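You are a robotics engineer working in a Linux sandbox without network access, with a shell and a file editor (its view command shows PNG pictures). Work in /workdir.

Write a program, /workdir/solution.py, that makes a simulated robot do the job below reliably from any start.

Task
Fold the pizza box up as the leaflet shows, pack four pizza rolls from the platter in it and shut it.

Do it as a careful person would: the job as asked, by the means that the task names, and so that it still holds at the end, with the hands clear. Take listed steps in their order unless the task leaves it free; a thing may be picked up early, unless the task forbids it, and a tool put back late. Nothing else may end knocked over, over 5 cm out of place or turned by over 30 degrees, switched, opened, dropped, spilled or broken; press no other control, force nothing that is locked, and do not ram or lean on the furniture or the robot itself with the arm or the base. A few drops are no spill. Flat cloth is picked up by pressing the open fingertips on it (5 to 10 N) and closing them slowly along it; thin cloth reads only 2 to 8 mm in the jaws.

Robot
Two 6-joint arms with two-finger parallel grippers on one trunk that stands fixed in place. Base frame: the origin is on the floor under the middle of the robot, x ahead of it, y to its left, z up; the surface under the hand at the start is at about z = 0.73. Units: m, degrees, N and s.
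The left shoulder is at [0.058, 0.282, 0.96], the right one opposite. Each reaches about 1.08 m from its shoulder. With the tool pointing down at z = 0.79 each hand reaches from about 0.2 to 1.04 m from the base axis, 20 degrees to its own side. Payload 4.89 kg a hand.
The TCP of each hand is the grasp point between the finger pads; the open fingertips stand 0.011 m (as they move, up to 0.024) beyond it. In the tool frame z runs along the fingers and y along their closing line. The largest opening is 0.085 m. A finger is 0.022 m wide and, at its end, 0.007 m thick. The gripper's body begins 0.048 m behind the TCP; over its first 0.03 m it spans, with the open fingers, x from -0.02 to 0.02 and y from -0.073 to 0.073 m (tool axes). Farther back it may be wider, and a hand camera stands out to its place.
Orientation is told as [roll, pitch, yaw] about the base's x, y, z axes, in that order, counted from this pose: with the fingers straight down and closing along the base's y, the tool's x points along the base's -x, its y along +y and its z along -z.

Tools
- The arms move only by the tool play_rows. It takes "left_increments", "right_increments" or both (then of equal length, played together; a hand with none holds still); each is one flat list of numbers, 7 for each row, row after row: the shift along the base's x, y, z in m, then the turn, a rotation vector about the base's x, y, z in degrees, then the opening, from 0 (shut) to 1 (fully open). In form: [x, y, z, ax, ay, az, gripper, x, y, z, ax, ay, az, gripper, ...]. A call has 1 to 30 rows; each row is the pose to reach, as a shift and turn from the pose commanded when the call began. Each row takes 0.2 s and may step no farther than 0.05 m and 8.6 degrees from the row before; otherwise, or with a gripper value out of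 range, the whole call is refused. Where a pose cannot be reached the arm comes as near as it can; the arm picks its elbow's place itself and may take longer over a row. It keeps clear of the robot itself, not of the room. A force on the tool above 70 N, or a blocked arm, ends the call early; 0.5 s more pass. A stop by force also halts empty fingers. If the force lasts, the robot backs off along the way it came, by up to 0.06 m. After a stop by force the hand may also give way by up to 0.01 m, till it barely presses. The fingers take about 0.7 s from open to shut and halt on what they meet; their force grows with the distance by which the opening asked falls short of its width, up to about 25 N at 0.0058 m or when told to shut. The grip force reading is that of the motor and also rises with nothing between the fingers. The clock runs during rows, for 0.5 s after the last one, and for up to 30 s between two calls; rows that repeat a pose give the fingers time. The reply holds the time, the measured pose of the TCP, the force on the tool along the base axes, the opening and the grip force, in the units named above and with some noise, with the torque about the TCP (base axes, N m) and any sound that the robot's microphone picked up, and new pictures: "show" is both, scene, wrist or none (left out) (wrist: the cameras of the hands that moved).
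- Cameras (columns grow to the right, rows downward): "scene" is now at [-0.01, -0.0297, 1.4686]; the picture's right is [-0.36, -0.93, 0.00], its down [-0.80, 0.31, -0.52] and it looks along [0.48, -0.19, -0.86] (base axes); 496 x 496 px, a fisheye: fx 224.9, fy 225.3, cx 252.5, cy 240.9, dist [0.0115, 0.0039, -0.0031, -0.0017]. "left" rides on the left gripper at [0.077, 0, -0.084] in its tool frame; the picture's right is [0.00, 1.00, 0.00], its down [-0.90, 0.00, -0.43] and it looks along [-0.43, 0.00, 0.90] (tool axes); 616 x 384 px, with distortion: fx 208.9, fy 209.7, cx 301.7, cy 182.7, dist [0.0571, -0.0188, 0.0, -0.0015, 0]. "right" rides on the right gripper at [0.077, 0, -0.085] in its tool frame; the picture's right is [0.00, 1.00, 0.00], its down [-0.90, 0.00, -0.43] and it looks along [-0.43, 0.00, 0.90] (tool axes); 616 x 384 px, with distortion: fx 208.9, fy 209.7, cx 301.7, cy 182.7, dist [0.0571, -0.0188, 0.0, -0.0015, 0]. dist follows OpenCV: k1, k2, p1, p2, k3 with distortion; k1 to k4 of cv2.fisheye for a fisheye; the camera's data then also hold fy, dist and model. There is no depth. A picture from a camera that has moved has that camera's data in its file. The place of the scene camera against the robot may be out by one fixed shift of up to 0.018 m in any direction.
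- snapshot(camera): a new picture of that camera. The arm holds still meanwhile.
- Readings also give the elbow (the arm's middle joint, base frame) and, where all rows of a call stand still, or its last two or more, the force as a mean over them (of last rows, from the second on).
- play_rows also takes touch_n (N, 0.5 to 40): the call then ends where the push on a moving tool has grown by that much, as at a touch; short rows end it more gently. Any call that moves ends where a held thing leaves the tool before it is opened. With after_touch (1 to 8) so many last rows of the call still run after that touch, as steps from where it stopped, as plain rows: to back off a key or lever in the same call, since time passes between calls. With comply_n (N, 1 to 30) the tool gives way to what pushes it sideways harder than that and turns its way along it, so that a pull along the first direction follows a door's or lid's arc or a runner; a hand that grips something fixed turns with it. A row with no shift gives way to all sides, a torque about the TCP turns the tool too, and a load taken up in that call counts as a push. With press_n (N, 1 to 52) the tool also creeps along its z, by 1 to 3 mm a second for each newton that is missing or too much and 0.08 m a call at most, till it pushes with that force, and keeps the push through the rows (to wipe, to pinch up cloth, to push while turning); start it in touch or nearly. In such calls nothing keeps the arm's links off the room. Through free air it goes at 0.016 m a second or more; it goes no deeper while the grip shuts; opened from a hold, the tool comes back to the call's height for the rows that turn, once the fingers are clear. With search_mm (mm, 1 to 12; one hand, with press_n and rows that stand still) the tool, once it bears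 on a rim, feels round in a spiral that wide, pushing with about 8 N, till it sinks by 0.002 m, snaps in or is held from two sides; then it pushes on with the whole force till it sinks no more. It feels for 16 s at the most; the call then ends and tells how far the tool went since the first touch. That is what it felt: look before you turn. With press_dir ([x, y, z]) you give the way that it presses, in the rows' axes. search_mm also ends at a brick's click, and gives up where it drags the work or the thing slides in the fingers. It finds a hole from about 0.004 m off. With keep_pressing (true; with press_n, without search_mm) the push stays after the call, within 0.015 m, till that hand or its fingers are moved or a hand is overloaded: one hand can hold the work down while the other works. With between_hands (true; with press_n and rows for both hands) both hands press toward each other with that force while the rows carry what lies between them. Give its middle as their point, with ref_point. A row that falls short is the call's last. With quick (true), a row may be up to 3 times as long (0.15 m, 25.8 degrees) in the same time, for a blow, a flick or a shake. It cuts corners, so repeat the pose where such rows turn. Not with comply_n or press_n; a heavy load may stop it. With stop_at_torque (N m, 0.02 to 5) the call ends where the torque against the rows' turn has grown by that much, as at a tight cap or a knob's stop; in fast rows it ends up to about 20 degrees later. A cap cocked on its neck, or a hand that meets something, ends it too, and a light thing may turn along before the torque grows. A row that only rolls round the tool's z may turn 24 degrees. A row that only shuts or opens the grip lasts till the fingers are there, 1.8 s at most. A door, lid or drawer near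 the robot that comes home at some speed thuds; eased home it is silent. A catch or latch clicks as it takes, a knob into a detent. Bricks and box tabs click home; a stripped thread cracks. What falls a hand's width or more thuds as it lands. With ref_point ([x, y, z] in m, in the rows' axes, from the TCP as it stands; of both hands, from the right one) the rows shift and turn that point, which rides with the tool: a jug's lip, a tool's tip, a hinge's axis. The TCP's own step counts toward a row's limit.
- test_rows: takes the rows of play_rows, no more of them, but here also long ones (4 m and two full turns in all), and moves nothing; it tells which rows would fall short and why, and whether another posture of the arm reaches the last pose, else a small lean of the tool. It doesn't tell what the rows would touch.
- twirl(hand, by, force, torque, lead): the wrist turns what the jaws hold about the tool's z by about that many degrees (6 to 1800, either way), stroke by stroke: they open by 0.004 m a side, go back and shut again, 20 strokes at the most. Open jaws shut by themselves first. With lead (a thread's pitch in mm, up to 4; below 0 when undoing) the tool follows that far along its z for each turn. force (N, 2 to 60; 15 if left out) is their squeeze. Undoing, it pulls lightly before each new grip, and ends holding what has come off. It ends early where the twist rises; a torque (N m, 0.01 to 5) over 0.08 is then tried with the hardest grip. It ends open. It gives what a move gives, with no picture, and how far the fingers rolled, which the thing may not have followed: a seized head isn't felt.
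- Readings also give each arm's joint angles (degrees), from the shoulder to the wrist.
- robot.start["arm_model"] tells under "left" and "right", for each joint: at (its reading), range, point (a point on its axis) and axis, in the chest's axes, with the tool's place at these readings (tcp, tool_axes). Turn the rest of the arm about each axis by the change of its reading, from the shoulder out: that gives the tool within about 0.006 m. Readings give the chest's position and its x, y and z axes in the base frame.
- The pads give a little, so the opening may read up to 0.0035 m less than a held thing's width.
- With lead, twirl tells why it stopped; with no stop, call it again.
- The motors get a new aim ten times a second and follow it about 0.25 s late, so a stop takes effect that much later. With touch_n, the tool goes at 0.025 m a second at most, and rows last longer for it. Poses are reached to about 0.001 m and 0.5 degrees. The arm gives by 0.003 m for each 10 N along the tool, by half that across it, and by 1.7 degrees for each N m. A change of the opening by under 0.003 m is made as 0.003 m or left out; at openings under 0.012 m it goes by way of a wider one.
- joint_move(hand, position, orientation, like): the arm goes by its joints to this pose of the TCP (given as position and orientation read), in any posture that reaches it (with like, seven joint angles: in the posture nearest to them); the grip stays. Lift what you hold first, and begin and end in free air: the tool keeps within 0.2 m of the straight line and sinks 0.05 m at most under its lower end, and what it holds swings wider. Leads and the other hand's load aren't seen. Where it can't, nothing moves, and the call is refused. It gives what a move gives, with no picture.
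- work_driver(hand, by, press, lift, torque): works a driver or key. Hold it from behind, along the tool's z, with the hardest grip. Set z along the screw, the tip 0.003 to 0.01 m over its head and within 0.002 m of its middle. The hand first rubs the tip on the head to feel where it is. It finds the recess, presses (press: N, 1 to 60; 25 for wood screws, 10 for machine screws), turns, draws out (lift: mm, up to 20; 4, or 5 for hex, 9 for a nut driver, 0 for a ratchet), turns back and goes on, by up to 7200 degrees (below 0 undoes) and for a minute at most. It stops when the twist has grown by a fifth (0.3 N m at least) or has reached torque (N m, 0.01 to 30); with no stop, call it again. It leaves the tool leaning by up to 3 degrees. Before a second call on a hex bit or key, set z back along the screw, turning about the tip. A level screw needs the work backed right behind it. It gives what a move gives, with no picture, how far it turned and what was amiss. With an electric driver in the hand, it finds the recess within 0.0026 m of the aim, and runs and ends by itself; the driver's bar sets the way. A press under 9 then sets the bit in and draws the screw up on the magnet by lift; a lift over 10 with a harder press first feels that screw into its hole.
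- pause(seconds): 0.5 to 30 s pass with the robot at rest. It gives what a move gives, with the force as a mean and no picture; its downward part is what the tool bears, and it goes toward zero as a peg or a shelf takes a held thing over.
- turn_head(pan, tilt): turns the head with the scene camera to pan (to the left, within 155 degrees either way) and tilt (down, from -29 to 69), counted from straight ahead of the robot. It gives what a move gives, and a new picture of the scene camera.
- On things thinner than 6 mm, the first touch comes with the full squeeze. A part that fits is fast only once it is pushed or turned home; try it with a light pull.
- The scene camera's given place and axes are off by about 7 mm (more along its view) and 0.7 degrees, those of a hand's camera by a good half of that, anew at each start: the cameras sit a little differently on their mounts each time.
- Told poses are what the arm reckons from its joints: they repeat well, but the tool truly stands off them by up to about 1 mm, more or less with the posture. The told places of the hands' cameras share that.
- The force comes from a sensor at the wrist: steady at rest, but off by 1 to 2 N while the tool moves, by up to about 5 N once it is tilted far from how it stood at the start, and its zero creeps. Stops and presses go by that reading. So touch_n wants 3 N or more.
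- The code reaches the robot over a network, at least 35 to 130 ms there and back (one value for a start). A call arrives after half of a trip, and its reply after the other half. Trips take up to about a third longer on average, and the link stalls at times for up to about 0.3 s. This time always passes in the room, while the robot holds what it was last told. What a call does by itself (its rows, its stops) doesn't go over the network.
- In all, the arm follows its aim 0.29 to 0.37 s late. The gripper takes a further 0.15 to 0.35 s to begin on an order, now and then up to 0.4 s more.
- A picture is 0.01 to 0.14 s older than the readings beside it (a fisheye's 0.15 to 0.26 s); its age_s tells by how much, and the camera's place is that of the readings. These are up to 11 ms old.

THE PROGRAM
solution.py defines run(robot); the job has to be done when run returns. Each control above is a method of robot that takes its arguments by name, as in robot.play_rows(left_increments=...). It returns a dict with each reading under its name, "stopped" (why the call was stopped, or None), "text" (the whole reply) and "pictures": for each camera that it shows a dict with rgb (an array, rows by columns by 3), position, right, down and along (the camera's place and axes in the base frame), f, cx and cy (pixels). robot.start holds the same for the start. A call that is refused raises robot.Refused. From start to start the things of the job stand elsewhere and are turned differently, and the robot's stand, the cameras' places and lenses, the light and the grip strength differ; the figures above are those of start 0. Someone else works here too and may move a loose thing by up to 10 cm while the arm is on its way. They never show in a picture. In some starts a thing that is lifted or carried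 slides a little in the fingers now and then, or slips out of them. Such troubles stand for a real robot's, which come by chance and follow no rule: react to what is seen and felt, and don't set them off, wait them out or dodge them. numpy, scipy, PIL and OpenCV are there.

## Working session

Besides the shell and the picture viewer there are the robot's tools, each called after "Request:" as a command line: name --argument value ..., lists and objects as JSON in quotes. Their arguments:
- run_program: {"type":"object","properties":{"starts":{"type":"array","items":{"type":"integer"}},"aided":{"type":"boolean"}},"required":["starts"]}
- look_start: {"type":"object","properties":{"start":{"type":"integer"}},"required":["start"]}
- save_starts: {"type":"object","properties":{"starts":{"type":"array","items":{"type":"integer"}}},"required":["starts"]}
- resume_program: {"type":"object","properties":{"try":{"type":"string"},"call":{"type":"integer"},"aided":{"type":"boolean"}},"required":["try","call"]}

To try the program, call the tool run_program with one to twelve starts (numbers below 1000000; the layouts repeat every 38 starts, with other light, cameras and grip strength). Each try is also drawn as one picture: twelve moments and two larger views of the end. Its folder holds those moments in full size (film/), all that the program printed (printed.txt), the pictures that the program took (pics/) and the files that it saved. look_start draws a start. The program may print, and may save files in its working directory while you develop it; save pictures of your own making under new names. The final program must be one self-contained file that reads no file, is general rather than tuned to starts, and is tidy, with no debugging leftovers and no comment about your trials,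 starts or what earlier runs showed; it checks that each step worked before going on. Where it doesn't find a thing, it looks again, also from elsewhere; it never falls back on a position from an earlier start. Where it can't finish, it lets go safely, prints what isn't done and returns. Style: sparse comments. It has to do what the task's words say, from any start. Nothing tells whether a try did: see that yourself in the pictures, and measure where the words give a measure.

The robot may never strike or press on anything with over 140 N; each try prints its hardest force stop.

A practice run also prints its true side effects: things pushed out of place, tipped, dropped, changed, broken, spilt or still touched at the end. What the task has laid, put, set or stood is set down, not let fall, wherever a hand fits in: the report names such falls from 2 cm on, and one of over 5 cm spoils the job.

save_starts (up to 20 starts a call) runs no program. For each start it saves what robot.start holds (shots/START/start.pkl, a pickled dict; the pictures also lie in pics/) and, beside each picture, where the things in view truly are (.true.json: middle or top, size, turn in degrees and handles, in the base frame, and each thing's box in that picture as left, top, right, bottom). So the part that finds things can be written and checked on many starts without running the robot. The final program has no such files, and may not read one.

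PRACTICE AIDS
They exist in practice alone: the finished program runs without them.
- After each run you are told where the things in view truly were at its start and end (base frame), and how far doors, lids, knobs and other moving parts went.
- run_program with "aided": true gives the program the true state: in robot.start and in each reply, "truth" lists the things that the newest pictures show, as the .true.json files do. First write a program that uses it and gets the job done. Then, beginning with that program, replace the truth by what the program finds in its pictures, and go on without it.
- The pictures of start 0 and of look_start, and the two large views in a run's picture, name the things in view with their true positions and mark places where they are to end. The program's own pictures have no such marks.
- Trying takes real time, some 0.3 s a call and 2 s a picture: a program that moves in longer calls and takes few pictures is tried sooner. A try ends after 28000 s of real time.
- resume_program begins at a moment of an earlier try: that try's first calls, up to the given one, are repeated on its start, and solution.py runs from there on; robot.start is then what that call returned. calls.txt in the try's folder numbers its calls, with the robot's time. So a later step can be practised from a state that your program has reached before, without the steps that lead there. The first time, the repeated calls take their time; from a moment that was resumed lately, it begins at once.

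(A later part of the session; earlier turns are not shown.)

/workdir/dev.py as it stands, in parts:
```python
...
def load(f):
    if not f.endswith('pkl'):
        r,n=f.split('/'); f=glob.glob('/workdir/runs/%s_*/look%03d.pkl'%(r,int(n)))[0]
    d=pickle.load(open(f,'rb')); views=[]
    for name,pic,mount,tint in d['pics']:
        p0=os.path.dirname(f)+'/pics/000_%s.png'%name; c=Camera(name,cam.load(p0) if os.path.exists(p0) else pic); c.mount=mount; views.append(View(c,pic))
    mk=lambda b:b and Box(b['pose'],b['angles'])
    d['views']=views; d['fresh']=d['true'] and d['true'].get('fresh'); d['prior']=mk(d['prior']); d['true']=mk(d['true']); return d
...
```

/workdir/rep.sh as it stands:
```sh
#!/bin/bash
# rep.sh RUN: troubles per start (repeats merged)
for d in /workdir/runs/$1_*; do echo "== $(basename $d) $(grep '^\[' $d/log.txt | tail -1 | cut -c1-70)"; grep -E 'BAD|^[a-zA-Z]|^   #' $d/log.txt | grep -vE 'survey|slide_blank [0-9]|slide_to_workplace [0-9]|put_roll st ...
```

Request:
run_program --starts '[164,156,170,175,177,179,180,181,183,185,188,189]' --aided true

```text
start 164: the program ran to its end; ended at 690 s after 341 calls; force stops 0; side effects: none; picture: runs/062_start164/film.png
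truly, at the start (base frame, m): pizza box middle [0.435, 0.255, 0.731], turned -169.0 degrees; pizza roll middle [0.507, 0.668, 0.745], turned 93.0 degrees; pizza box inside top [0.435, 0.254, 0.733], turned -169.0 degrees; pizza roll middle [0.599, 0.672, 0.745], turned -127.0 degrees; pizza roll middle [0.511, 0.584, 0.745], turned 163.0 degrees; pizza roll middle [0.603, 0.588, 0.745], turned -57.0 degrees; pizza box left lid wing middle [0.581, 0.047, 0.731], turned to 0.0 degrees (shut 90.0, open 0.0); pizza box lid middle [0.48, 0.031, 0.731], turned to 0.0 degrees (shut 90.0, open 0.0); pizza box left back ear middle [0.568, 0.163, 0.731], turned to 0.0 degrees (shut 90.0, open 0.0); platter middle [0.555, 0.628, 0.735], turned -87.0 degrees; pizza box back wall middle [0.458, 0.14, 0.731], turned to -0.0 degrees (shut 90.0, open 0.0); pizza box lid flap middle [0.501, -0.075, 0.731], turned to 0.0 degrees (shut 90.0, open 0.0); pizza box right lid wing middle [0.381, 0.007, 0.731], turned to 0.0 degrees (shut 90.0, open 0.0); pizza box right back ear middle [0.348, 0.119, 0.731], turned to 0.0 degrees (shut 90.0, open 0.0); pizza box left side middle [0.545, 0.277, 0.731], turned to 0.0 degrees (shut 90.0, open 0.0); pizza box inner wall middle [0.401, 0.427, 0.731], turned to 0.0 degrees (shut 90.0, open 0.0)
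truly, at the end (base frame, m): pizza box wall top middle [0.454, 0.148, 0.783], turned to 84.3 degrees (shut 90.0, open 0.0); pizza box front wall middle [0.454, 0.152, 0.757], turned to 89.5 degrees (shut 90.0, open 0.0); pizza box inner wall middle [0.454, 0.144, 0.758], turned to 94.9 degrees (shut 90.0, open 0.0); pizza box back wall middle [0.446, -0.032, 0.757], turned to 90.5 degrees (shut 90.0, open 0.0); pizza box lid middle [0.45, 0.055, 0.781], turned to 90.7 degrees (shut 90.0, open 0.0); pizza box left lid wing middle [0.533, 0.055, 0.761], turned to 87.9 degrees (shut 90.0, open 0.0); pizza box right lid wing middle [0.367, 0.062, 0.761], turned to 88.0 degrees (shut 90.0, open 0.0); pizza box left side middle [0.537, 0.056, 0.757], turned to 89.6 degrees (shut 90.0, open 0.0); pizza box right side middle [0.364, 0.063, 0.757], turned to 89.9 degrees (shut 90.0, open 0.0); pizza box leaflet middle [0.811, 0.324, 0.863], turned -102.0 degrees
truly, parts that move: pizza box left lid wing turns from 90 (shut) to 0 (open) degrees: 0 at the start, 0 to 110.5 on the way, 87.9 at the end; pizza box lid turns from 90 (shut) to 0 (open) degrees: 0 at the start, -1.4 to 90.7 on the way, 90.7 at the end; pizza box left back ear turns from 90 (shut) to 0 (open) degrees: 0 at the start, -27.9 to 153.1 on the way, 90 at the end; pizza box back wall turns from 90 (shut) to 0 (open) degrees: -0 at the start, -0 to 90.5 on the way, 90.5 at the end; pizza box lid flap turns from 90 (shut) to 0 (open) degrees: 0 at the start, 0 to 172 on the way, 102.6 at the end; pizza box right lid wing turns from 90 (shut) to 0 (open) degrees: 0 at the start, 0 to 117.1 on the way, 88 at the end; pizza box right back ear turns from 90 (shut) to 0 (open) degrees: 0 at the start, -54.1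 to 151.7 on the way, 90 at the end; pizza box left side turns from 90 (shut) to 0 (open) degrees: 0 at the start, 0 to 146.2 on the way, 89.6 at the end
ALL DONE

start 156: the program ran to its end; ended at 766 s after 364 calls; force stops 0; side effects: none; picture: runs/062_start156/film.png
truly, at the start (base frame, m): pizza box middle [0.703, -0.099, 0.731], turned 124.0 degrees; pizza roll middle [1.024, 0.023, 0.745], turned -121.0 degrees; pizza box inside top [0.702, -0.1, 0.733], turned 124.0 degrees; pizza roll middle [0.945, 0.07, 0.745], turned 19.0 degrees; pizza roll middle [0.988, 0.142, 0.745], turned 89.0 degrees; pizza roll middle [1.067, 0.095, 0.745], turned -51.0 degrees; pizza box left back ear middle [0.669, -0.257, 0.731], turned to 0.0 degrees (shut 90.0, open 0.0); pizza box back wall middle [0.606, -0.164, 0.731], turned to -0.0 degrees (shut 90.0, open 0.0); pizza box left lid wing middle [0.568, -0.314, 0.731], turned to 0.0 degrees (shut 90.0, open 0.0); pizza box left side middle [0.766, -0.192, 0.731], turned to 0.0 degrees (shut 90.0, open 0.0); pizza box lid middle [0.513, -0.227, 0.731], turned to 0.0 degrees (shut 90.0, open 0.0); pizza box right back ear middle [0.544, -0.071, 0.731], turned to 0.0 degrees (shut 90.0, open 0.0); pizza box right lid wing middle [0.453, -0.145, 0.731], turned to 0.0 degrees (shut 90.0, open 0.0); pizza box lid flap middle [0.424, -0.287, 0.731], turned to 0.0 degrees (shut 90.0, open 0.0); pizza box left front ear middle [0.863, -0.126, 0.731], turned to -0.0 degrees (shut 90.0, open 0.0); pizza box right side middle [0.641, -0.006, 0.731], turned to 0.0 degrees (shut 90.0, open 0.0)
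truly, at the end (base frame, m): pizza box wall top middle [0.69, -0.007, 0.783], turned to 81.4 degrees (shut 90.0, open 0.0); pizza box back wall middle [0.6, -0.163, 0.757], turned to 90.5 degrees (shut 90.0, open 0.0); pizza box front wall middle [0.692, -0.005, 0.757], turned to 89.5 degrees (shut 90.0, open 0.0); pizza box inner wall middle [0.688, -0.011, 0.758], turned to 97.7 degrees (shut 90.0, open 0.0); pizza box lid flap middle [0.684, -0.017, 0.76], turned to 102.6 degrees (shut 90.0, open 0.0); pizza box lid middle [0.643, -0.088, 0.781], turned to 90.4 degrees (shut 90.0, open 0.0); pizza box right lid wing middle [0.574, -0.043, 0.761], turned to 87.9 degrees (shut 90.0, open 0.0); pizza box left lid wing middle [0.716, -0.127, 0.761], turned to 87.9 degrees (shut 90.0, open 0.0); pizza box right side middle [0.571, -0.04, 0.757], turned to 89.3 degrees (shut 90.0, open 0.0); pizza box left side middle [0.721, -0.128, 0.757], turned to 89.4 degrees (shut 90.0, open 0.0); platter middle [1.006, 0.082, 0.735], turned 59.0 degrees
truly, parts that move: pizza box left back ear turns from 90 (shut) to 0 (open) degrees: 0 at the start, -29.7 to 150.4 on the way, 90 at the end; pizza box back wall turns from 90 (shut) to 0 (open) degrees: -0 at the start, -0.1 to 90.5 on the way, 90.5 at the end; pizza box left lid wing turns from 90 (shut) to 0 (open) degrees: 0 at the start, 0 to 115.1 on the way, 87.9 at the end; pizza box left side turns from 90 (shut) to 0 (open) degrees: 0 at the start, 0 to 147.3 on the way, 89.4 at the end; pizza box lid turns from 90 (shut) to 0 (open) degrees: 0 at the start, -1.2 to 90.4 on the way, 90.4 at the end; pizza box right back ear turns from 90 (shut) to 0 (open) degrees: 0 at the start, -38.2 to 150.2 on the way, 90 at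 the end; pizza box right lid wing turns from 90 (shut) to 0 (open) degrees: 0 at the start, 0 to 113.6 on the way, 87.9 at the end; pizza box lid flap turns from 90 (shut) to 0 (open) degrees: 0 at the start, 0 to 172 on the way, 102.6 at the end
ALL DONE

start 170: the program ran to its end; ended at 767 s after 383 calls; force stops 0; side effects: none; picture: runs/062_start170/film.png
truly, at the start (base frame, m): pizza box middle [0.638, -0.167, 0.731], turned 107.0 degrees; pizza roll middle [0.92, 0.0, 0.745], turned 103.0 degrees; pizza box inside top [0.636, -0.168, 0.733], turned 107.0 degrees; pizza roll middle [0.99, 0.046, 0.745], turned 33.0 degrees; pizza roll middle [1.04, -0.031, 0.745], turned 173.0 degrees; pizza roll middle [0.97, -0.077, 0.745], turned -117.0 degrees; pizza box left side middle [0.67, -0.275, 0.731], turned to -0.0 degrees (shut 90.0, open 0.0); pizza box left back ear middle [0.558, -0.308, 0.731], turned to 0.0 degrees (shut 90.0, open 0.0); pizza box left front ear middle [0.783, -0.241, 0.731], turned to -0.0 degrees (shut 90.0, open 0.0); pizza box back wall middle [0.526, -0.201, 0.731], turned to -0.0 degrees (shut 90.0, open 0.0); pizza box left lid wing middle [0.445, -0.332, 0.731], turned to 0.0 degrees (shut 90.0, open 0.0); pizza box front wall middle [0.75, -0.133, 0.731], turned to -0.0 degrees (shut 90.0, open 0.0); pizza box lid middle [0.418, -0.233, 0.731], turned to -0.0 degrees (shut 90.0, open 0.0); pizza box wall top middle [0.778, -0.125, 0.731], turned to -0.0 degrees (shut 90.0, open 0.0); pizza box right side middle [0.606, -0.06, 0.731], turned to -0.0 degrees (shut 90.0, open 0.0); pizza box right front ear middle [0.718, -0.026, 0.731], turned to -0.0 degrees (shut 90.0, open 0.0)
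truly, at the end (base frame, m): pizza box wall top middle [0.69, -0.033, 0.783], turned to 81.0 degrees (shut 90.0, open 0.0); pizza box back wall middle [0.601, -0.189, 0.757], turned to 90.5 degrees (shut 90.0, open 0.0); pizza box front wall middle [0.692, -0.03, 0.757], turned to 89.5 degrees (shut 90.0, open 0.0); pizza box inner wall middle [0.688, -0.036, 0.758], turned to 98.0 degrees (shut 90.0, open 0.0); pizza box lid middle [0.644, -0.114, 0.781], turned to 90.7 degrees (shut 90.0, open 0.0); pizza box right lid wing middle [0.573, -0.07, 0.761], turned to 87.9 degrees (shut 90.0, open 0.0); pizza box left lid wing middle [0.717, -0.152, 0.761], turned to 87.9 degrees (shut 90.0, open 0.0); pizza box right side middle [0.571, -0.067, 0.757], turned to 89.8 degrees (shut 90.0, open 0.0); pizza box left side middle [0.721, -0.153, 0.757], turned to 89.7 degrees (shut 90.0, open 0.0); platter middle [0.98, -0.016, 0.735], turned -147.0 degrees; pizza box leaflet middle [0.987, -0.399, 0.863], turned -132.0 degrees
truly, parts that move: pizza box left side turns from 90 (shut) to 0 (open) degrees: -0 at the start, -0 to 146.8 on the way, 89.7 at the end; pizza box left back ear turns from 90 (shut) to 0 (open) degrees: 0 at the start, -27.9 to 151.4 on the way, 90 at the end; pizza box left front ear turns from 90 (shut) to 0 (open) degrees: -0 at the start, -27.9 to 151.6 on the way, 89.6 at the end; pizza box back wall turns from 90 (shut) to 0 (open) degrees: -0 at the start, -0 to 90.5 on the way, 90.5 at the end; pizza box left lid wing turns from 90 (shut) to 0 (open) degrees: 0 at the start, 0 to 112.5 on the way, 87.9 at the end; pizza box front wall turns from 90 (shut) to 0 (open) degrees: -0 at the start, -0 to 89.9 on the way, 89.5 at the end; pizza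 box lid turns from 90 (shut) to 0 (open) degrees: -0 at the start, -1.3 to 90.7 on the way, 90.7 at the end; pizza box wall top turns from 90 (shut) to 0 (open) degrees: -0 at the start, -0 to 147.5 on the way, 81 at the end
ALL DONE

start 175: the program ran to its end; ended at 716 s after 371 calls; force stops 0; side effects: none; picture: runs/062_start175/film.png
truly, at the start (base frame, m): pizza box middle [0.676, -0.211, 0.731], turned 118.0 degrees; pizza roll middle [0.932, 0.028, 0.745], turned 176.0 degrees; pizza box inside top [0.674, -0.212, 0.733], turned 118.0 degrees; pizza roll middle [0.878, 0.102, 0.745], turned 36.0 degrees; pizza roll middle [0.864, -0.022, 0.745], turned -114.0 degrees; pizza roll middle [0.81, 0.052, 0.745], turned 106.0 degrees; pizza box left back ear middle [0.625, -0.365, 0.731], turned to 0.0 degrees (shut 90.0, open 0.0); pizza box back wall middle [0.572, -0.266, 0.731], turned to -0.0 degrees (shut 90.0, open 0.0); pizza box left side middle [0.728, -0.31, 0.731], turned to 0.0 degrees (shut 90.0, open 0.0); pizza box left lid wing middle [0.518, -0.41, 0.731], turned to 0.0 degrees (shut 90.0, open 0.0); pizza box lid middle [0.473, -0.318, 0.731], turned to 0.0 degrees (shut 90.0, open 0.0); pizza box right back ear middle [0.52, -0.167, 0.731], turned to 0.0 degrees (shut 90.0, open 0.0); pizza box right side middle [0.623, -0.112, 0.731], turned to 0.0 degrees (shut 90.0, open 0.0); pizza box left front ear middle [0.832, -0.255, 0.731], turned to -0.0 degrees (shut 90.0, open 0.0); pizza box right lid wing middle [0.422, -0.23, 0.731], turned to 0.0 degrees (shut 90.0, open 0.0); pizza box front wall middle [0.779, -0.156, 0.731], turned to -0.0 degrees (shut 90.0, open 0.0)
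truly, at the end (base frame, m): pizza box wall top middle [0.727, -0.051, 0.783], turned to 80.7 degrees (shut 90.0, open 0.0); pizza box back wall middle [0.619, -0.195, 0.757], turned to 90.5 degrees (shut 90.0, open 0.0); pizza box front wall middle [0.729, -0.049, 0.757], turned to 89.5 degrees (shut 90.0, open 0.0); pizza box inner wall middle [0.725, -0.054, 0.758], turned to 98.4 degrees (shut 90.0, open 0.0); pizza box lid flap middle [0.72, -0.061, 0.759], turned to 102.6 degrees (shut 90.0, open 0.0); pizza box lid middle [0.671, -0.126, 0.781], turned to 90.4 degrees (shut 90.0, open 0.0); pizza box right lid wing middle [0.607, -0.074, 0.761], turned to 88.0 degrees (shut 90.0, open 0.0); pizza box left lid wing middle [0.74, -0.173, 0.761], turned to 87.9 degrees (shut 90.0, open 0.0); pizza box right side middle [0.605, -0.07, 0.757], turned to 90.0 degrees (shut 90.0, open 0.0); pizza box left side middle [0.744, -0.174, 0.757], turned to 89.6 degrees (shut 90.0, open 0.0); platter middle [0.871, 0.04, 0.735], turned -144.0 degrees; pizza box leaflet middle [0.932, -0.399, 0.863], turned -132.0 degrees
truly, parts that move: pizza box left back ear turns from 90 (shut) to 0 (open) degrees: 0 at the start, -30.8 to 151.4 on the way, 90 at the end; pizza box back wall turns from 90 (shut) to 0 (open) degrees: -0 at the start, -0.3 to 90.5 on the way, 90.5 at the end; pizza box left side turns from 90 (shut) to 0 (open) degrees: 0 at the start, 0 to 147.5 on the way, 89.6 at the end; pizza box left lid wing turns from 90 (shut) to 0 (open) degrees: 0 at the start, 0 to 112.9 on the way, 87.9 at the end; pizza box lid turns from 90 (shut) to 0 (open) degrees: 0 at the start, -1.3 to 90.4 on the way, 90.4 at the end; pizza box right back ear turns from 90 (shut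) to 0 (open) degrees: 0 at the start, -48.6 to 150.6 on the way, 90 at the end; pizza box right side turns from 90 (shut) to 0 (open) degrees: 0 at the start, -0.1 to 151.9 on the way, 90 at the end; pizza box left front ear turns from 90 (shut) to 0 (open) degrees: -0 at the start, -30.8 to 151.3 on the way, 89.6 at the end
ALL DONE

start 177: the program ran to its end; ended at 666 s after 326 calls; force stops 0; side effects: none; picture: runs/062_start177/film.png
truly, at the start (base frame, m): pizza box middle [0.645, -0.137, 0.731], turned 144.0 degrees; pizza roll middle [0.817, 0.108, 0.745], turned 124.0 degrees; pizza box inside top [0.644, -0.138, 0.733], turned 144.0 degrees; pizza roll middle [0.866, 0.176, 0.745], turned 54.0 degrees; pizza roll middle [0.941, 0.122, 0.745], turned -166.0 degrees; pizza roll middle [0.892, 0.054, 0.745], turned -96.0 degrees; pizza box left back ear middle [0.667, -0.297, 0.731], turned to 0.0 degrees (shut 90.0, open 0.0); pizza box leaflet middle [0.91, -0.307, 0.863], turned -118.0 degrees; pizza box left lid wing middle [0.59, -0.385, 0.731], turned to 0.0 degrees (shut 90.0, open 0.0); pizza box back wall middle [0.576, -0.231, 0.731], turned to -0.0 degrees (shut 90.0, open 0.0); pizza box left side middle [0.736, -0.203, 0.731], turned to 0.0 degrees (shut 90.0, open 0.0); pizza box right front ear middle [0.624, 0.024, 0.731], turned to -0.0 degrees (shut 90.0, open 0.0); pizza box lid middle [0.51, -0.322, 0.731], turned to 0.0 degrees (shut 90.0, open 0.0); pizza box inner wall middle [0.748, 0.004, 0.731], turned to 0.0 degrees (shut 90.0, open 0.0); platter middle [0.879, 0.115, 0.735], turned -126.0 degrees; pizza box wall top middle [0.732, -0.019, 0.731], turned to -0.0 degrees (shut 90.0, open 0.0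)
truly, at the end (base frame, m): pizza box wall top middle [0.677, -0.019, 0.783], turned to 80.8 degrees (shut 90.0, open 0.0); pizza box back wall middle [0.591, -0.177, 0.757], turned to 90.5 degrees (shut 90.0, open 0.0); pizza box front wall middle [0.679, -0.016, 0.757], turned to 89.5 degrees (shut 90.0, open 0.0); pizza box inner wall middle [0.676, -0.023, 0.758], turned to 98.3 degrees (shut 90.0, open 0.0); pizza box lid flap middle [0.672, -0.029, 0.76], turned to 102.6 degrees (shut 90.0, open 0.0); pizza box lid middle [0.633, -0.101, 0.781], turned to 90.2 degrees (shut 90.0, open 0.0); pizza box left lid wing middle [0.707, -0.138, 0.761], turned to 88.0 degrees (shut 90.0, open 0.0); pizza box right lid wing middle [0.562, -0.059, 0.761], turned to 87.9 degrees (shut 90.0, open 0.0); pizza box left side middle [0.711, -0.138, 0.757], turned to 90.0 degrees (shut 90.0, open 0.0); pizza box right side middle [0.559, -0.056, 0.757], turned to 89.8 degrees (shut 90.0, open 0.0); platter middle [0.879, 0.115, 0.735], turned -126.0 degrees; pizza box leaflet middle [0.91, -0.307, 0.863], turned -118.0 degrees
truly, parts that move: pizza box left back ear turns from 90 (shut) to 0 (open) degrees: 0 at the start, -27.9 to 149.8 on the way, 90 at the end; pizza box left lid wing turns from 90 (shut) to 0 (open) degrees: 0 at the start, 0 to 113.4 on the way, 88 at the end; pizza box back wall turns from 90 (shut) to 0 (open) degrees: -0 at the start, -0 to 90.5 on the way, 90.5 at the end; pizza box left side turns from 90 (shut) to 0 (open) degrees: 0 at the start, 0 to 146.8 on the way, 90 at the end; pizza box right front ear turns from 90 (shut) to 0 (open) degrees: -0 at the start, -39.3 to 151.7 on the way, 89.6 at the end; pizza box lid turns from 90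 (shut) to 0 (open) degrees: 0 at the start, -1.1 to 90.2 on the way, 90.2 at the end; pizza box inner wall turns from 90 (shut) to 0 (open) degrees: 0 at the start, -2.2 to 109 on the way, 98.3 at the end; pizza box wall top turns from 90 (shut) to 0 (open) degrees: -0 at the start, -0 to 148.3 on the way, 80.8 at the end
ALL DONE

start 179: the program ran to its end; ended at 772 s after 376 calls; force stops 0; side effects: none; picture: runs/062_start179/film.png
truly, at the start (base frame, m): pizza box middle [0.723, -0.153, 0.731], turned 123.0 degrees; pizza roll middle [0.979, 0.06, 0.745], turned -134.0 degrees; pizza box inside top [0.721, -0.154, 0.733], turned 123.0 degrees; pizza roll middle [1.038, 0.12, 0.745], turned -64.0 degrees; pizza roll middle [0.972, 0.184, 0.745], turned 76.0 degrees; pizza roll middle [0.913, 0.124, 0.745], turned 6.0 degrees; pizza box back wall middle [0.624, -0.216, 0.731], turned to -0.0 degrees (shut 90.0, open 0.0); pizza box left back ear middle [0.684, -0.31, 0.731], turned to 0.0 degrees (shut 90.0, open 0.0); pizza box lid middle [0.529, -0.276, 0.731], turned to 0.0 degrees (shut 90.0, open 0.0); pizza box left side middle [0.783, -0.247, 0.731], turned to 0.0 degrees (shut 90.0, open 0.0); pizza box left lid wing middle [0.581, -0.364, 0.731], turned to 0.0 degrees (shut 90.0, open 0.0); pizza box right back ear middle [0.564, -0.121, 0.731], turned to 0.0 degrees (shut 90.0, open 0.0); pizza box right lid wing middle [0.472, -0.192, 0.731], turned to 0.0 degrees (shut 90.0, open 0.0); pizza box right side middle [0.662, -0.058, 0.731], turned to 0.0 degrees (shut 90.0, open 0.0); pizza box lid flap middle [0.439, -0.334, 0.731], turned to 0.0 degrees (shut 90.0, open 0.0); pizza box front wall middle [0.821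, -0.09, 0.731], turned to -0.0 degrees (shut 90.0, open 0.0)
truly, at the end (base frame, m): pizza box wall top middle [0.692, -0.018, 0.783], turned to 81.5 degrees (shut 90.0, open 0.0); pizza box front wall middle [0.694, -0.015, 0.757], turned to 89.5 degrees (shut 90.0, open 0.0); pizza box back wall middle [0.602, -0.173, 0.757], turned to 90.5 degrees (shut 90.0, open 0.0); pizza box inner wall middle [0.69, -0.021, 0.758], turned to 97.6 degrees (shut 90.0, open 0.0); pizza box lid middle [0.645, -0.098, 0.781], turned to 90.6 degrees (shut 90.0, open 0.0); pizza box right lid wing middle [0.575, -0.054, 0.761], turned to 87.9 degrees (shut 90.0, open 0.0); pizza box left lid wing middle [0.718, -0.137, 0.761], turned to 87.9 degrees (shut 90.0, open 0.0); pizza box right side middle [0.573, -0.051, 0.757], turned to 89.8 degrees (shut 90.0, open 0.0); pizza box left side middle [0.723, -0.138, 0.757], turned to 89.4 degrees (shut 90.0, open 0.0); platter middle [0.975, 0.122, 0.735], turned 46.0 degrees
truly, parts that move: pizza box back wall turns from 90 (shut) to 0 (open) degrees: -0 at the start, -0 to 90.5 on the way, 90.5 at the end; pizza box left back ear turns from 90 (shut) to 0 (open) degrees: 0 at the start, -27.9 to 150.3 on the way, 90 at the end; pizza box lid turns from 90 (shut) to 0 (open) degrees: 0 at the start, -1.3 to 90.6 on the way, 90.6 at the end; pizza box left side turns from 90 (shut) to 0 (open) degrees: 0 at the start, 0 to 146.6 on the way, 89.4 at the end; pizza box left lid wing turns from 90 (shut) to 0 (open) degrees: 0 at the start, 0 to 111 on the way, 87.9 at the end; pizza box right back ear turns from 90 (shut) to 0 (open) degrees: 0 at the start, -27.9 to 151.4 on the way, 90 at the end; pizza box right lid wing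 turns from 90 (shut) to 0 (open) degrees: 0 at the start, 0 to 113.2 on the way, 87.9 at the end; pizza box right side turns from 90 (shut) to 0 (open) degrees: 0 at the start, 0 to 146.8 on the way, 89.8 at the end
ALL DONE

start 180: the program ran to its end; ended at 628 s after 337 calls; force stops 0; side effects: none; picture: runs/062_start180/film.png
truly, at the start (base frame, m): pizza box middle [0.685, -0.147, 0.731], turned 158.0 degrees; pizza roll middle [1.011, 0.103, 0.745], turned -105.0 degrees; pizza box inside top [0.684, -0.148, 0.733], turned 158.0 degrees; pizza roll middle [1.07, 0.163, 0.745], turned -175.0 degrees; pizza roll middle [1.005, 0.228, 0.745], turned 45.0 degrees; pizza roll middle [0.946, 0.168, 0.745], turned 115.0 degrees; pizza box back wall middle [0.64, -0.255, 0.731], turned to -0.0 degrees (shut 90.0, open 0.0); pizza box right back ear middle [0.536, -0.212, 0.731], turned to 0.0 degrees (shut 90.0, open 0.0); pizza box right side middle [0.581, -0.104, 0.731], turned to 0.0 degrees (shut 90.0, open 0.0); pizza box left back ear middle [0.744, -0.297, 0.731], turned to 0.0 degrees (shut 90.0, open 0.0); pizza box left side middle [0.788, -0.189, 0.731], turned to 0.0 degrees (shut 90.0, open 0.0); pizza box lid middle [0.597, -0.358, 0.731], turned to 0.0 degrees (shut 90.0, open 0.0); pizza box front wall middle [0.729, -0.038, 0.731], turned to -0.0 degrees (shut 90.0, open 0.0); pizza box right lid wing middle [0.502, -0.323, 0.731], turned to 0.0 degrees (shut 90.0, open 0.0); pizza box right front ear middle [0.626, 0.005, 0.731], turned to -0.0 degrees (shut 90.0, open 0.0); pizza box wall top middle [0.74, -0.012, 0.731], turned to -0.0 degrees (shut 90.0, open 0.0)
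truly, at the end (base frame, m): pizza box middle [0.637, -0.09, 0.731], turned 151.0 degrees; pizza roll middle [0.65, -0.136, 0.744], turned -20.0 degrees; pizza box inside top [0.636, -0.091, 0.733], turned 151.0 degrees; pizza roll middle [0.591, -0.105, 0.744], turned -153.0 degrees; pizza roll middle [1.005, 0.228, 0.745], turned 45.0 degrees; pizza roll middle [1.07, 0.163, 0.745], turned -175.0 degrees; pizza box lid flap middle [0.54, -0.263, 0.924], turned to 93.5 degrees (shut 90.0, open 0.0); pizza box lid middle [0.552, -0.241, 0.84], turned to 18.0 degrees (shut 90.0, open 0.0); pizza box right lid wing middle [0.48, -0.185, 0.852], turned to 66.0 degrees (shut 90.0, open 0.0); pizza box left lid wing middle [0.638, -0.274, 0.852], turned to 62.9 degrees (shut 90.0, open 0.0); pizza box wall top middle [0.68, -0.012, 0.783], turned to 81.3 degrees (shut 90.0, open 0.0); pizza box inner wall middle [0.678, -0.016, 0.758], turned to 97.8 degrees (shut 90.0, open 0.0); pizza box left side middle [0.712, -0.132, 0.757], turned to 89.4 degrees (shut 90.0, open 0.0); pizza box right side middle [0.561, -0.048, 0.757], turned to 89.9 degrees (shut 90.0, open 0.0); pizza box front wall middle [0.681, -0.009, 0.757], turned to 89.5 degrees (shut 90.0, open 0.0); pizza box left back ear middle [0.644, -0.196, 0.757], turned to 88.8 degrees (shut 90.0, open 0.0)
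truly, parts that move: pizza box back wall turns from 90 (shut) to 0 (open) degrees: -0 at the start, -0.1 to 90.4 on the way, 41.6 at the end; pizza box right back ear turns from 90 (shut) to 0 (open) degrees: 0 at the start, -49.4 to 151 on the way, 87.9 at the end; pizza box right side turns from 90 (shut) to 0 (open) degrees: 0 at the start, 0 to 152.1 on the way, 89.9 at the end; pizza box left back ear turns from 90 (shut) to 0 (open) degrees: 0 at the start, -28.8 to 152.4 on the way, 88.8 at the end; pizza box left side turns from 90 (shut) to 0 (open) degrees: 0 at the start, 0 to 147.1 on the way, 89.4 at the end; pizza box lid turns from 90 (shut) to 0 (open) degrees: 0 at the start, -1.3 to 39.8 on the way, 18 at the end; pizza box front wall turns from 90 (shut) to 0 (open) degrees: -0 at the start, -0 to 90.5 on the way, 89.5 at the end; pizza box right lid wing turns from 90 (shut) to 0 (open) degrees: 0 at the start, 0 to 115.7 on the way, 66 at the end
Not done: pack the rolls

start 181: the program ran to its end; ended at 664 s after 328 calls; force stops 0; side effects: none; picture: runs/062_start181/film.png
truly, at the start (base frame, m): pizza box middle [0.661, -0.119, 0.731], turned 146.0 degrees; pizza roll middle [0.842, 0.119, 0.745], turned 111.0 degrees; pizza box inside top [0.66, -0.121, 0.733], turned 146.0 degrees; pizza roll middle [0.903, 0.049, 0.745], turned -109.0 degrees; pizza roll middle [0.906, 0.174, 0.745], turned 41.0 degrees; pizza roll middle [0.966, 0.104, 0.745], turned -179.0 degrees; pizza box back wall middle [0.595, -0.216, 0.731], turned to -0.0 degrees (shut 90.0, open 0.0); pizza box left back ear middle [0.687, -0.279, 0.731], turned to 0.0 degrees (shut 90.0, open 0.0); pizza box left side middle [0.754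, -0.183, 0.731], turned to 0.0 degrees (shut 90.0, open 0.0); pizza box right back ear middle [0.503, -0.152, 0.731], turned to 0.0 degrees (shut 90.0, open 0.0); pizza box right side middle [0.568, -0.056, 0.731], turned to 0.0 degrees (shut 90.0, open 0.0); pizza box lid middle [0.531, -0.308, 0.731], turned to 0.0 degrees (shut 90.0, open 0.0); pizza box right front ear middle [0.635, 0.041, 0.731], turned to -0.0 degrees (shut 90.0, open 0.0); pizza box left lid wing middle [0.614, -0.369, 0.731], turned to 0.0 degrees (shut 90.0, open 0.0); pizza box right lid wing middle [0.445, -0.254, 0.731], turned to 0.0 degrees (shut 90.0, open 0.0); pizza box front wall middle [0.727, -0.023, 0.731], turned to -0.0 degrees (shut 90.0, open 0.0)
truly, at the end (base frame, m): pizza box wall top middle [0.695, -0.044, 0.783], turned to 80.9 degrees (shut 90.0, open 0.0); pizza box front wall middle [0.697, -0.041, 0.757], turned to 89.5 degrees (shut 90.0, open 0.0); pizza box inner wall middle [0.693, -0.047, 0.758], turned to 98.2 degrees (shut 90.0, open 0.0); pizza box back wall middle [0.602, -0.198, 0.757], turned to 90.5 degrees (shut 90.0, open 0.0); pizza box lid middle [0.647, -0.123, 0.781], turned to 90.7 degrees (shut 90.0, open 0.0); pizza box left lid wing middle [0.719, -0.163, 0.761], turned to 88.0 degrees (shut 90.0, open 0.0); pizza box right lid wing middle [0.578, -0.078, 0.761], turned to 87.9 degrees (shut 90.0, open 0.0); pizza box left side middle [0.724, -0.164, 0.757], turned to 90.0 degrees (shut 90.0, open 0.0); pizza box right side middle [0.575, -0.075, 0.757], turned to 89.7 degrees (shut 90.0, open 0.0); platter middle [0.904, 0.111, 0.735], turned -139.0 degrees
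truly, parts that move: pizza box back wall turns from 90 (shut) to 0 (open) degrees: -0 at the start, -0 to 90.5 on the way, 90.5 at the end; pizza box left back ear turns from 90 (shut) to 0 (open) degrees: 0 at the start, -27.9 to 152.5 on the way, 90 at the end; pizza box left side turns from 90 (shut) to 0 (open) degrees: 0 at the start, 0 to 146.4 on the way, 90 at the end; pizza box right back ear turns from 90 (shut) to 0 (open) degrees: 0 at the start, -37.1 to 150.9 on the way, 90 at the end; pizza box right side turns from 90 (shut) to 0 (open) degrees: 0 at the start, 0 to 149 on the way, 89.7 at the end; pizza box lid turns from 90 (shut) to 0 (open) degrees: 0 at the start, -1.1 to 90.7 on the way, 90.7 at the end; pizza box right front ear turns from 90 (shut) to 0 (open) degrees: -0 at the start, -37.2 to 151.5 on the way, 89.6 at the end; pizza box left lid wing turns from 90 (shut) to 0 (open) degrees: 0 at the start, 0 to 110.4 on the way, 88 at the end
ALL DONE

start 183: the program ran to its end; ended at 487 s after 245 calls; force stops 2, the hardest at 85 N; side effects: none; picture: runs/062_start183/film.png
truly, at the start (base frame, m): pizza box middle [0.675, -0.244, 0.731], turned 96.0 degrees; pizza roll middle [0.97, -0.077, 0.745], turned -100.0 degrees; pizza box inside top [0.673, -0.244, 0.733], turned 96.0 degrees; pizza roll middle [1.024, -0.013, 0.745], turned -170.0 degrees; pizza roll middle [0.954, 0.046, 0.745], turned 50.0 degrees; pizza roll middle [0.9, -0.018, 0.745], turned 120.0 degrees; pizza box left back ear middle [0.569, -0.366, 0.731], turned to 0.0 degrees (shut 90.0, open 0.0); pizza box left side middle [0.685, -0.355, 0.731], turned to -0.0 degrees (shut 90.0, open 0.0); pizza box back wall middle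 [0.558, -0.255, 0.731], turned to -0.0 degrees (shut 90.0, open 0.0); pizza box left lid wing middle [0.453, -0.367, 0.731], turned to 0.0 degrees (shut 90.0, open 0.0); pizza box left front ear middle [0.802, -0.344, 0.731], turned to -0.0 degrees (shut 90.0, open 0.0); pizza box lid middle [0.446, -0.266, 0.731], turned to -0.0 degrees (shut 90.0, open 0.0); pizza box front wall middle [0.791, -0.232, 0.731], turned to -0.0 degrees (shut 90.0, open 0.0); pizza box right back ear middle [0.548, -0.143, 0.731], turned to 0.0 degrees (shut 90.0, open 0.0); pizza box right side middle [0.664, -0.132, 0.731], turned to 0.0 degrees (shut 90.0, open 0.0); pizza box wall top middle [0.82, -0.23, 0.731], turned to -0.0 degrees (shut 90.0, open 0.0)
truly, at the end (base frame, m): pizza box middle [0.622, -0.196, 0.732], turned 152.0 degrees; pizza roll middle [0.97, -0.077, 0.745], turned -100.0 degrees; pizza box inside top [0.621, -0.197, 0.733], turned 152.0 degrees; pizza roll middle [0.954, 0.046, 0.745], turned 50.0 degrees; pizza roll middle [0.9, -0.018, 0.745], turned 120.0 degrees; pizza box inner wall middle [0.697, -0.054, 0.764], turned to 49.9 degrees (shut 90.0, open 0.0); pizza box left back ear middle [0.632, -0.303, 0.758], turned to 86.2 degrees (shut 90.0, open 0.0); pizza box wall top middle [0.69, -0.067, 0.742], turned to 1.2 degrees (shut 90.0, open 0.0); pizza box right back ear middle [0.505, -0.235, 0.77], turned to 86.1 degrees (shut 90.0, open 0.0); pizza box left front ear middle [0.716, -0.144, 0.758], turned to 86.8 degrees (shut 90.0, open 0.0); pizza box front wall middle [0.677, -0.093, 0.736], turned to 10.6 degrees (shut 90.0, open 0.0); pizza box left side middle [0.7, -0.237, 0.757], turned to 87.1 degrees (shut 90.0, open 0.0); pizza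 box back wall middle [0.567, -0.299, 0.732], turned to 0.0 degrees (shut 90.0, open 0.0); pizza box right front ear middle [0.588, -0.046, 0.754], turned to 14.1 degrees (shut 90.0, open 0.0); pizza box right side middle [0.529, -0.147, 0.749], turned to 43.5 degrees (shut 90.0, open 0.0); pizza box lid middle [0.515, -0.398, 0.731], turned to -0.0 degrees (shut 90.0, open 0.0)
truly, parts that move: pizza box left back ear turns from 90 (shut) to 0 (open) degrees: 0 at the start, -29.8 to 151.1 on the way, 86.2 at the end; pizza box left side turns from 90 (shut) to 0 (open) degrees: -0 at the start, -0 to 147.3 on the way, 87.1 at the end; pizza box back wall turns from 90 (shut) to 0 (open) degrees: -0 at the start, -0.1 to 12.8 on the way, 0 at the end; pizza box left lid wing turns from 90 (shut) to 0 (open) degrees: 0 at the start, 0 to 0 on the way, 0 at the end; pizza box left front ear turns from 90 (shut) to 0 (open) degrees: -0 at the start, -29.9 to 151.6 on the way, 86.8 at the end; pizza box lid turns from 90 (shut) to 0 (open) degrees: -0 at the start, -0.1 to -0 on the way, -0 at the end; pizza box front wall turns from 90 (shut) to 0 (open) degrees: -0 at the start, -0 to 14 on the way, 10.6 at the end; pizza box right back ear turns from 90 (shut) to 0 (open) degrees: 0 at the start, -57.8 to 150.7 on the way, 86.1 at the end
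Not done: raise the front wall

start 185: the program ran to its end; ended at 724 s after 358 calls; force stops 0; side effects: none; picture: runs/062_start185/film.png
truly, at the start (base frame, m): pizza box middle [0.549, 0.278, 0.731], turned -169.0 degrees; pizza roll middle [0.477, 0.703, 0.745], turned 71.0 degrees; pizza box inside top [0.549, 0.277, 0.733], turned -169.0 degrees; pizza roll middle [0.538, 0.634, 0.745], turned -69.0 degrees; pizza roll middle [0.475, 0.579, 0.745], turned -139.0 degrees; pizza roll middle [0.414, 0.648, 0.745], turned 1.0 degrees; pizza box right lid wing middle [0.495, 0.03, 0.731], turned to 0.0 degrees (shut 90.0, open 0.0); pizza box right back ear middle [0.462, 0.142, 0.731], turned to 0.0 degrees (shut 90.0, open 0.0); pizza box lid middle [0.594, 0.054, 0.731], turned to 0.0 degrees (shut 90.0, open 0.0); pizza box back wall middle [0.572, 0.163, 0.731], turned to -0.0 degrees (shut 90.0, open 0.0); platter middle [0.476, 0.641, 0.735], turned 41.0 degrees; pizza box lid flap middle [0.616, -0.052, 0.731], turned to 0.0 degrees (shut 90.0, open 0.0); pizza box right side middle [0.439, 0.256, 0.731], turned to 0.0 degrees (shut 90.0, open 0.0); pizza box left lid wing middle [0.695, 0.071, 0.731], turned to 0.0 degrees (shut 90.0, open 0.0); pizza box left back ear middle [0.682, 0.186, 0.731], turned to 0.0 degrees (shut 90.0, open 0.0); pizza box left side middle [0.659, 0.301, 0.731], turned to 0.0 degrees (shut 90.0, open 0.0)
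truly, at the end (base frame, m): pizza box wall top middle [0.458, 0.177, 0.783], turned to 81.2 degrees (shut 90.0, open 0.0); pizza box back wall middle [0.46, -0.002, 0.757], turned to 90.4 degrees (shut 90.0, open 0.0); pizza box front wall middle [0.458, 0.181, 0.757], turned to 89.5 degrees (shut 90.0, open 0.0); pizza box inner wall middle [0.458, 0.174, 0.758], turned to 97.9 degrees (shut 90.0, open 0.0); pizza box lid flap middle [0.459, 0.166, 0.759], turned to 102.6 degrees (shut 90.0, open 0.0); pizza box lid middle [0.459, 0.084, 0.781], turned to 90.4 degrees (shut 90.0, open 0.0); pizza box right lid wing middle [0.377, 0.087, 0.761], turned to 87.9 degrees (shut 90.0, open 0.0); pizza box left lid wing middle [0.542, 0.088, 0.761], turned to 87.9 degrees (shut 90.0, open 0.0); pizza box right side middle [0.372, 0.088, 0.757], turned to 89.3 degrees (shut 90.0, open 0.0); pizza box left side middle [0.546, 0.09, 0.757], turned to 89.8 degrees (shut 90.0, open 0.0)
truly, parts that move: pizza box right lid wing turns from 90 (shut) to 0 (open) degrees: 0 at the start, 0 to 112.6 on the way, 87.9 at the end; pizza box right back ear turns from 90 (shut) to 0 (open) degrees: 0 at the start, -34.2 to 150.3 on the way, 89.9 at the end; pizza box lid turns from 90 (shut) to 0 (open) degrees: 0 at the start, -1.4 to 90.4 on the way, 90.4 at the end; pizza box back wall turns from 90 (shut) to 0 (open) degrees: -0 at the start, -0 to 90.5 on the way, 90.4 at the end; pizza box lid flap turns from 90 (shut) to 0 (open) degrees: 0 at the start, 0 to 172 on the way, 102.6 at the end; pizza box right side turns from 90 (shut) to 0 (open) degrees: 0 at the start, 0 to 148.3 on the way, 89.3 at the end; pizza box left lid wing turns from 90 (shut) to 0 (open) degrees: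 0 at the start, 0 to 114.8 on the way, 87.9 at the end; pizza box left back ear turns from 90 (shut) to 0 (open) degrees: 0 at the start, -27.9 to 151.1 on the way, 89.9 at the end
ALL DONE

start 188: the program ran to its end; ended at 657 s after 316 calls; force stops 0; side effects: none; picture: runs/062_start188/film.png
truly, at the start (base frame, m): pizza box middle [0.644, -0.024, 0.731], turned 147.0 degrees; pizza roll middle [0.846, 0.2, 0.745], turned 100.0 degrees; pizza box inside top [0.643, -0.026, 0.733], turned 147.0 degrees; pizza roll middle [0.919, 0.242, 0.745], turned 30.0 degrees; pizza roll middle [0.964, 0.162, 0.745], turned 170.0 degrees; pizza roll middle [0.891, 0.12, 0.745], turned -120.0 degrees; pizza box back wall middle [0.581, -0.123, 0.731], turned to -0.0 degrees (shut 90.0, open 0.0); pizza box left back ear middle [0.675, -0.183, 0.731], turned to 0.0 degrees (shut 90.0, open 0.0); pizza box left lid wing middle [0.604, -0.275, 0.731], turned to 0.0 degrees (shut 90.0, open 0.0); pizza box lid middle [0.52, -0.217, 0.731], turned to 0.0 degrees (shut 90.0, open 0.0); pizza box right lid wing middle [0.433, -0.165, 0.731], turned to 0.0 degrees (shut 90.0, open 0.0); pizza box right back ear middle [0.486, -0.062, 0.731], turned to 0.0 degrees (shut 90.0, open 0.0); pizza box left side middle [0.738, -0.085, 0.731], turned to 0.0 degrees (shut 90.0, open 0.0); pizza box lid flap middle [0.462, -0.308, 0.731], turned to 0.0 degrees (shut 90.0, open 0.0); pizza box right side middle [0.549, 0.036, 0.731], turned to 0.0 degrees (shut 90.0, open 0.0); pizza box front wall middle [0.707, 0.075, 0.731], turned to -0.0 degrees (shut 90.0, open 0.0)
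truly, at the end (base frame, m): pizza box wall top middle [0.693, 0.059, 0.783], turned to 81.1 degrees (shut 90.0, open 0.0); pizza box back wall middle [0.599, -0.094, 0.757], turned to 90.5 degrees (shut 90.0, open 0.0); pizza box front wall middle [0.695, 0.062, 0.757], turned to 89.5 degrees (shut 90.0, open 0.0); pizza box inner wall middle [0.691, 0.056, 0.758], turned to 98.0 degrees (shut 90.0, open 0.0); pizza box lid flap middle [0.687, 0.049, 0.759], turned to 102.6 degrees (shut 90.0, open 0.0); pizza box lid middle [0.645, -0.02, 0.781], turned to 90.4 degrees (shut 90.0, open 0.0); pizza box right lid wing middle [0.576, 0.026, 0.761], turned to 88.0 degrees (shut 90.0, open 0.0); pizza box left lid wing middle [0.717, -0.061, 0.761], turned to 87.9 degrees (shut 90.0, open 0.0); pizza box right side middle [0.573, 0.029, 0.757], turned to 89.9 degrees (shut 90.0, open 0.0); pizza box left side middle [0.721, -0.061, 0.757], turned to 89.7 degrees (shut 90.0, open 0.0); platter middle [0.905, 0.181, 0.735], turned -150.0 degrees; pizza box leaflet middle [0.958, -0.234, 0.863], turned -133.0 degrees
truly, parts that move: pizza box back wall turns from 90 (shut) to 0 (open) degrees: -0 at the start, -0.1 to 90.5 on the way, 90.5 at the end; pizza box left back ear turns from 90 (shut) to 0 (open) degrees: 0 at the start, -27.9 to 152.4 on the way, 90 at the end; pizza box left lid wing turns from 90 (shut) to 0 (open) degrees: 0 at the start, 0 to 115.1 on the way, 87.9 at the end; pizza box lid turns from 90 (shut) to 0 (open) degrees: 0 at the start, -1.3 to 90.4 on the way, 90.4 at the end; pizza box right lid wing turns from 90 (shut) to 0 (open) degrees: 0 at the start, 0 to 113.6 on the way, 88 at the end; pizza box right back ear turns from 90 (shut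) to 0 (open) degrees: 0 at the start, -40.1 to 150.1 on the way, 90 at the end; pizza box left side turns from 90 (shut) to 0 (open) degrees: 0 at the start, 0 to 146.8 on the way, 89.7 at the end; pizza box lid flap turns from 90 (shut) to 0 (open) degrees: 0 at the start, 0 to 172 on the way, 102.6 at the end
ALL DONE

start 189: the program ran to its end; ended at 717 s after 363 calls; force stops 0; side effects: none; picture: runs/062_start189/film.png
truly, at the start (base frame, m): pizza box middle [0.694, -0.237, 0.731], turned 120.0 degrees; pizza roll middle [0.97, -0.029, 0.745], turned -95.0 degrees; pizza box inside top [0.693, -0.237, 0.733], turned 120.0 degrees; pizza roll middle [0.943, 0.093, 0.745], turned 55.0 degrees; pizza roll middle [1.018, 0.04, 0.745], turned -165.0 degrees; pizza roll middle [0.895, 0.024, 0.745], turned 125.0 degrees; pizza box left back ear middle [0.65, -0.392, 0.731], turned to 0.0 degrees (shut 90.0, open 0.0); pizza box back wall middle [0.593, -0.296, 0.731], turned to -0.0 degrees (shut 90.0, open 0.0); pizza box left side middle [0.751, -0.333, 0.731], turned to 0.0 degrees (shut 90.0, open 0.0); pizza box left lid wing middle [0.545, -0.442, 0.731], turned to 0.0 degrees (shut 90.0, open 0.0); pizza box lid middle [0.497, -0.353, 0.731], turned to 0.0 degrees (shut 90.0, open 0.0); pizza box right back ear middle [0.537, -0.199, 0.731], turned to 0.0 degrees (shut 90.0, open 0.0); pizza box right side middle [0.638, -0.14, 0.731], turned to 0.0 degrees (shut 90.0, open 0.0); pizza box right lid wing middle [0.442, -0.266, 0.731], turned to 0.0 degrees (shut 90.0, open 0.0); pizza box left front ear middle [0.852, -0.274, 0.731], turned to -0.0 degrees (shut 90.0, open 0.0); pizza box front wall middle [0.795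, -0.177, 0.731], turned to -0.0 degrees (shut 90.0, open 0.0)
truly, at the end (base frame, m): pizza box wall top middle [0.689, -0.025, 0.783], turned to 81.5 degrees (shut 90.0, open 0.0); pizza box back wall middle [0.616, -0.189, 0.757], turned to 90.5 degrees (shut 90.0, open 0.0); pizza box front wall middle [0.69, -0.022, 0.757], turned to 89.5 degrees (shut 90.0, open 0.0); pizza box inner wall middle [0.687, -0.028, 0.758], turned to 97.6 degrees (shut 90.0, open 0.0); pizza box lid flap middle [0.684, -0.035, 0.759], turned to 102.6 degrees (shut 90.0, open 0.0); pizza box lid middle [0.651, -0.11, 0.781], turned to 90.4 degrees (shut 90.0, open 0.0); pizza box left lid wing middle [0.728, -0.141, 0.761], turned to 87.9 degrees (shut 90.0, open 0.0); pizza box right lid wing middle [0.577, -0.073, 0.761], turned to 88.0 degrees (shut 90.0, open 0.0); pizza box left side middle [0.732, -0.141, 0.757], turned to 89.8 degrees (shut 90.0, open 0.0); pizza box right side middle [0.574, -0.07, 0.757], turned to 90.0 degrees (shut 90.0, open 0.0); platter middle [0.956, 0.032, 0.735], turned -125.0 degrees; pizza box leaflet middle [0.967, -0.408, 0.863], turned -115.0 degrees
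truly, parts that move: pizza box left back ear turns from 90 (shut) to 0 (open) degrees: 0 at the start, -27.9 to 151.4 on the way, 90 at the end; pizza box back wall turns from 90 (shut) to 0 (open) degrees: -0 at the start, -0 to 90.5 on the way, 90.5 at the end; pizza box left side turns from 90 (shut) to 0 (open) degrees: 0 at the start, 0 to 146.8 on the way, 89.8 at the end; pizza box left lid wing turns from 90 (shut) to 0 (open) degrees: 0 at the start, 0 to 114.2 on the way, 87.9 at the end; pizza box lid turns from 90 (shut) to 0 (open) degrees: 0 at the start, -1.4 to 90.4 on the way, 90.4 at the end; pizza box right back ear turns from 90 (shut) to 0 (open) degrees: 0 at the start, -42.7 to 150.8 on the way, 90 at the end; pizza box right side turns from 90 (shut) to 0 (open) degrees: 0 at the start, 0 to 150.4 on the way, 90 at the end; pizza box right lid wing turns from 90 (shut) to 0 (open) degrees: 0 at the start, 0 to 112.6 on the way, 88 at the end
ALL DONE
```

```bash
cd /workdir && cp -r src src_062; ./rep.sh 062 140 | grep -v "carry_roll touch\|ALL DONE\|BAD" | sed -E 's/ \[16\].*//' 
```

```text
== 062_start156
== 062_start164
== 062_start170
== 062_start175
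raise the right side: the card slipped off the finger
   #267 pack_rolls.take_roll touch 5
== 062_start177
== 062_start179
raise the left side: the card slipped off the finger
raise the front wall: the front wall does not stay up
== 062_start180 [14] #224 t463 pack the rolls [  0.636  -0.09  150.697]
pack the rolls: no more rolls are found
pack the rolls: no more rolls are found
Not done: pack the rolls
== 062_start181
== 062_start183 [7] #148 t288 raise the front wall [  0.611  -0.191 150.733]
raise the right side: a side does not stay up
raise the right side: a side does not stay up
raise the front wall: the card slipped off the finger
raise the front wall: the front wall does not stay up
   #213 raise_front.bend stopped in row 20 (right hand): the force on the tool passed its limit at 74 N (the readin
raise the front wall: a hand was stopped: stopped in row 20 (right hand): the force on the tool passed its limit at 74 N (the readings are f
   #240 raise_front.bend stopped in row 19 (right hand): the force on the tool passed its limit at 85 N (the readin
raise the front wall: a hand was stopped: stopped in row 19 (right hand): the force on the tool passed its limit at 85 N (the readings are f
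Not done: raise the front wall
== 062_start185
raise the back wall: the finger missed the edge of the card
== 062_start188
== 062_start189
```

```bash
cd /workdir && sed -n '/^\[14\]/,$p' runs/062_start180/log.txt | grep -v "free_spots" | cut -c1-150 | head -24
```

```text
[14] #224 t463 pack the rolls [  0.636  -0.09  150.697]
  #229 t469 look_for_rolls (-144 -375)e2 (-232 -353)e2
  #231 t471 take_roll (-144 -375)e2 (-232 -353)e2
  #247 t498 look_for_rolls (-232 -352)e2
  #249 t500 take_roll (-232 -352)e2
  #265 t526 look_for_rolls (-144 -376)e1
  #267 t527 take_roll (-144 -376)e1
  #283 t554 look_for_rolls
  #285 t557 look_for_rolls
  #287 t560 look_for_rolls (31 35)e2 (-32 34)e1
  #289 t562 look_for_rolls (33 35)e1 (-31 35)e3
pack the rolls: no more rolls are found
  #292 t567 look_again 278/291 err -0.0 -0.1 -0.0 0.1s
  #297 t574 look_for_rolls
  #299 t576 look_for_rolls
  #301 t578 look_for_rolls (31 35)e2 (-32 34)e1
  #303 t581 look_for_rolls (33 35)e1 (-31 35)e2
pack the rolls: no more rolls are found
  #308 t588 look_again 279/290 err -0.0 -0.4 -0.1 0.2s
  #313 t595 look_for_rolls
  #315 t597 look_for_rolls
  #317 t600 look_for_rolls (31 35)e2 (-32 34)e1
  #319 t602 look_for_rolls (33 35)e1 (-31 35)e2
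pack the rolls: no more rolls are found
```

```bash
cd /workdir && export OMP_NUM_THREADS=1; cat > t24.py <<'E'
from dev import *
d='runs/062_start180'
st=pickle.load(open(d+'/state14.pkl','rb')); g=st['ground']
im=np.dstack([(g['table']>0)*120+(g['leaflet']<0)*120,(g['table']>0)*90,(g['platter']<0)*255]).astype(np.uint8)
for r in ((1.011,.103),(1.07,.163),(1.005,.228),(.946,.168)):
    cv2.circle(im,tuple(int(x) for x in (np.array(r)-g['corner'])/.005),5,(255,255,255))
L=pickle.load(open(d+'/roll229.pkl','rb'))
S=pickle.load(open(d+'/look004.pkl','rb'))
sc=[f for f in sorted(glob.glob(d+'/pics/*scene.png'))]
a=[cv2.resize(im[::-1],(384,384)),L['pics'][0][1]['rgb'][::-1,::-1],cv2.resize(np.array(Image.open(sc[1]).convert('RGB')),(384,384)),S['pics'][0][1]['rgb'][::-1,::-1]]
Image.fromarray(np.vstack([np.hstack(a[:2]),np.hstack(a[2:])])).save('tmp/a.png')
E
python3 t24.py
```

```text
(no output)
```

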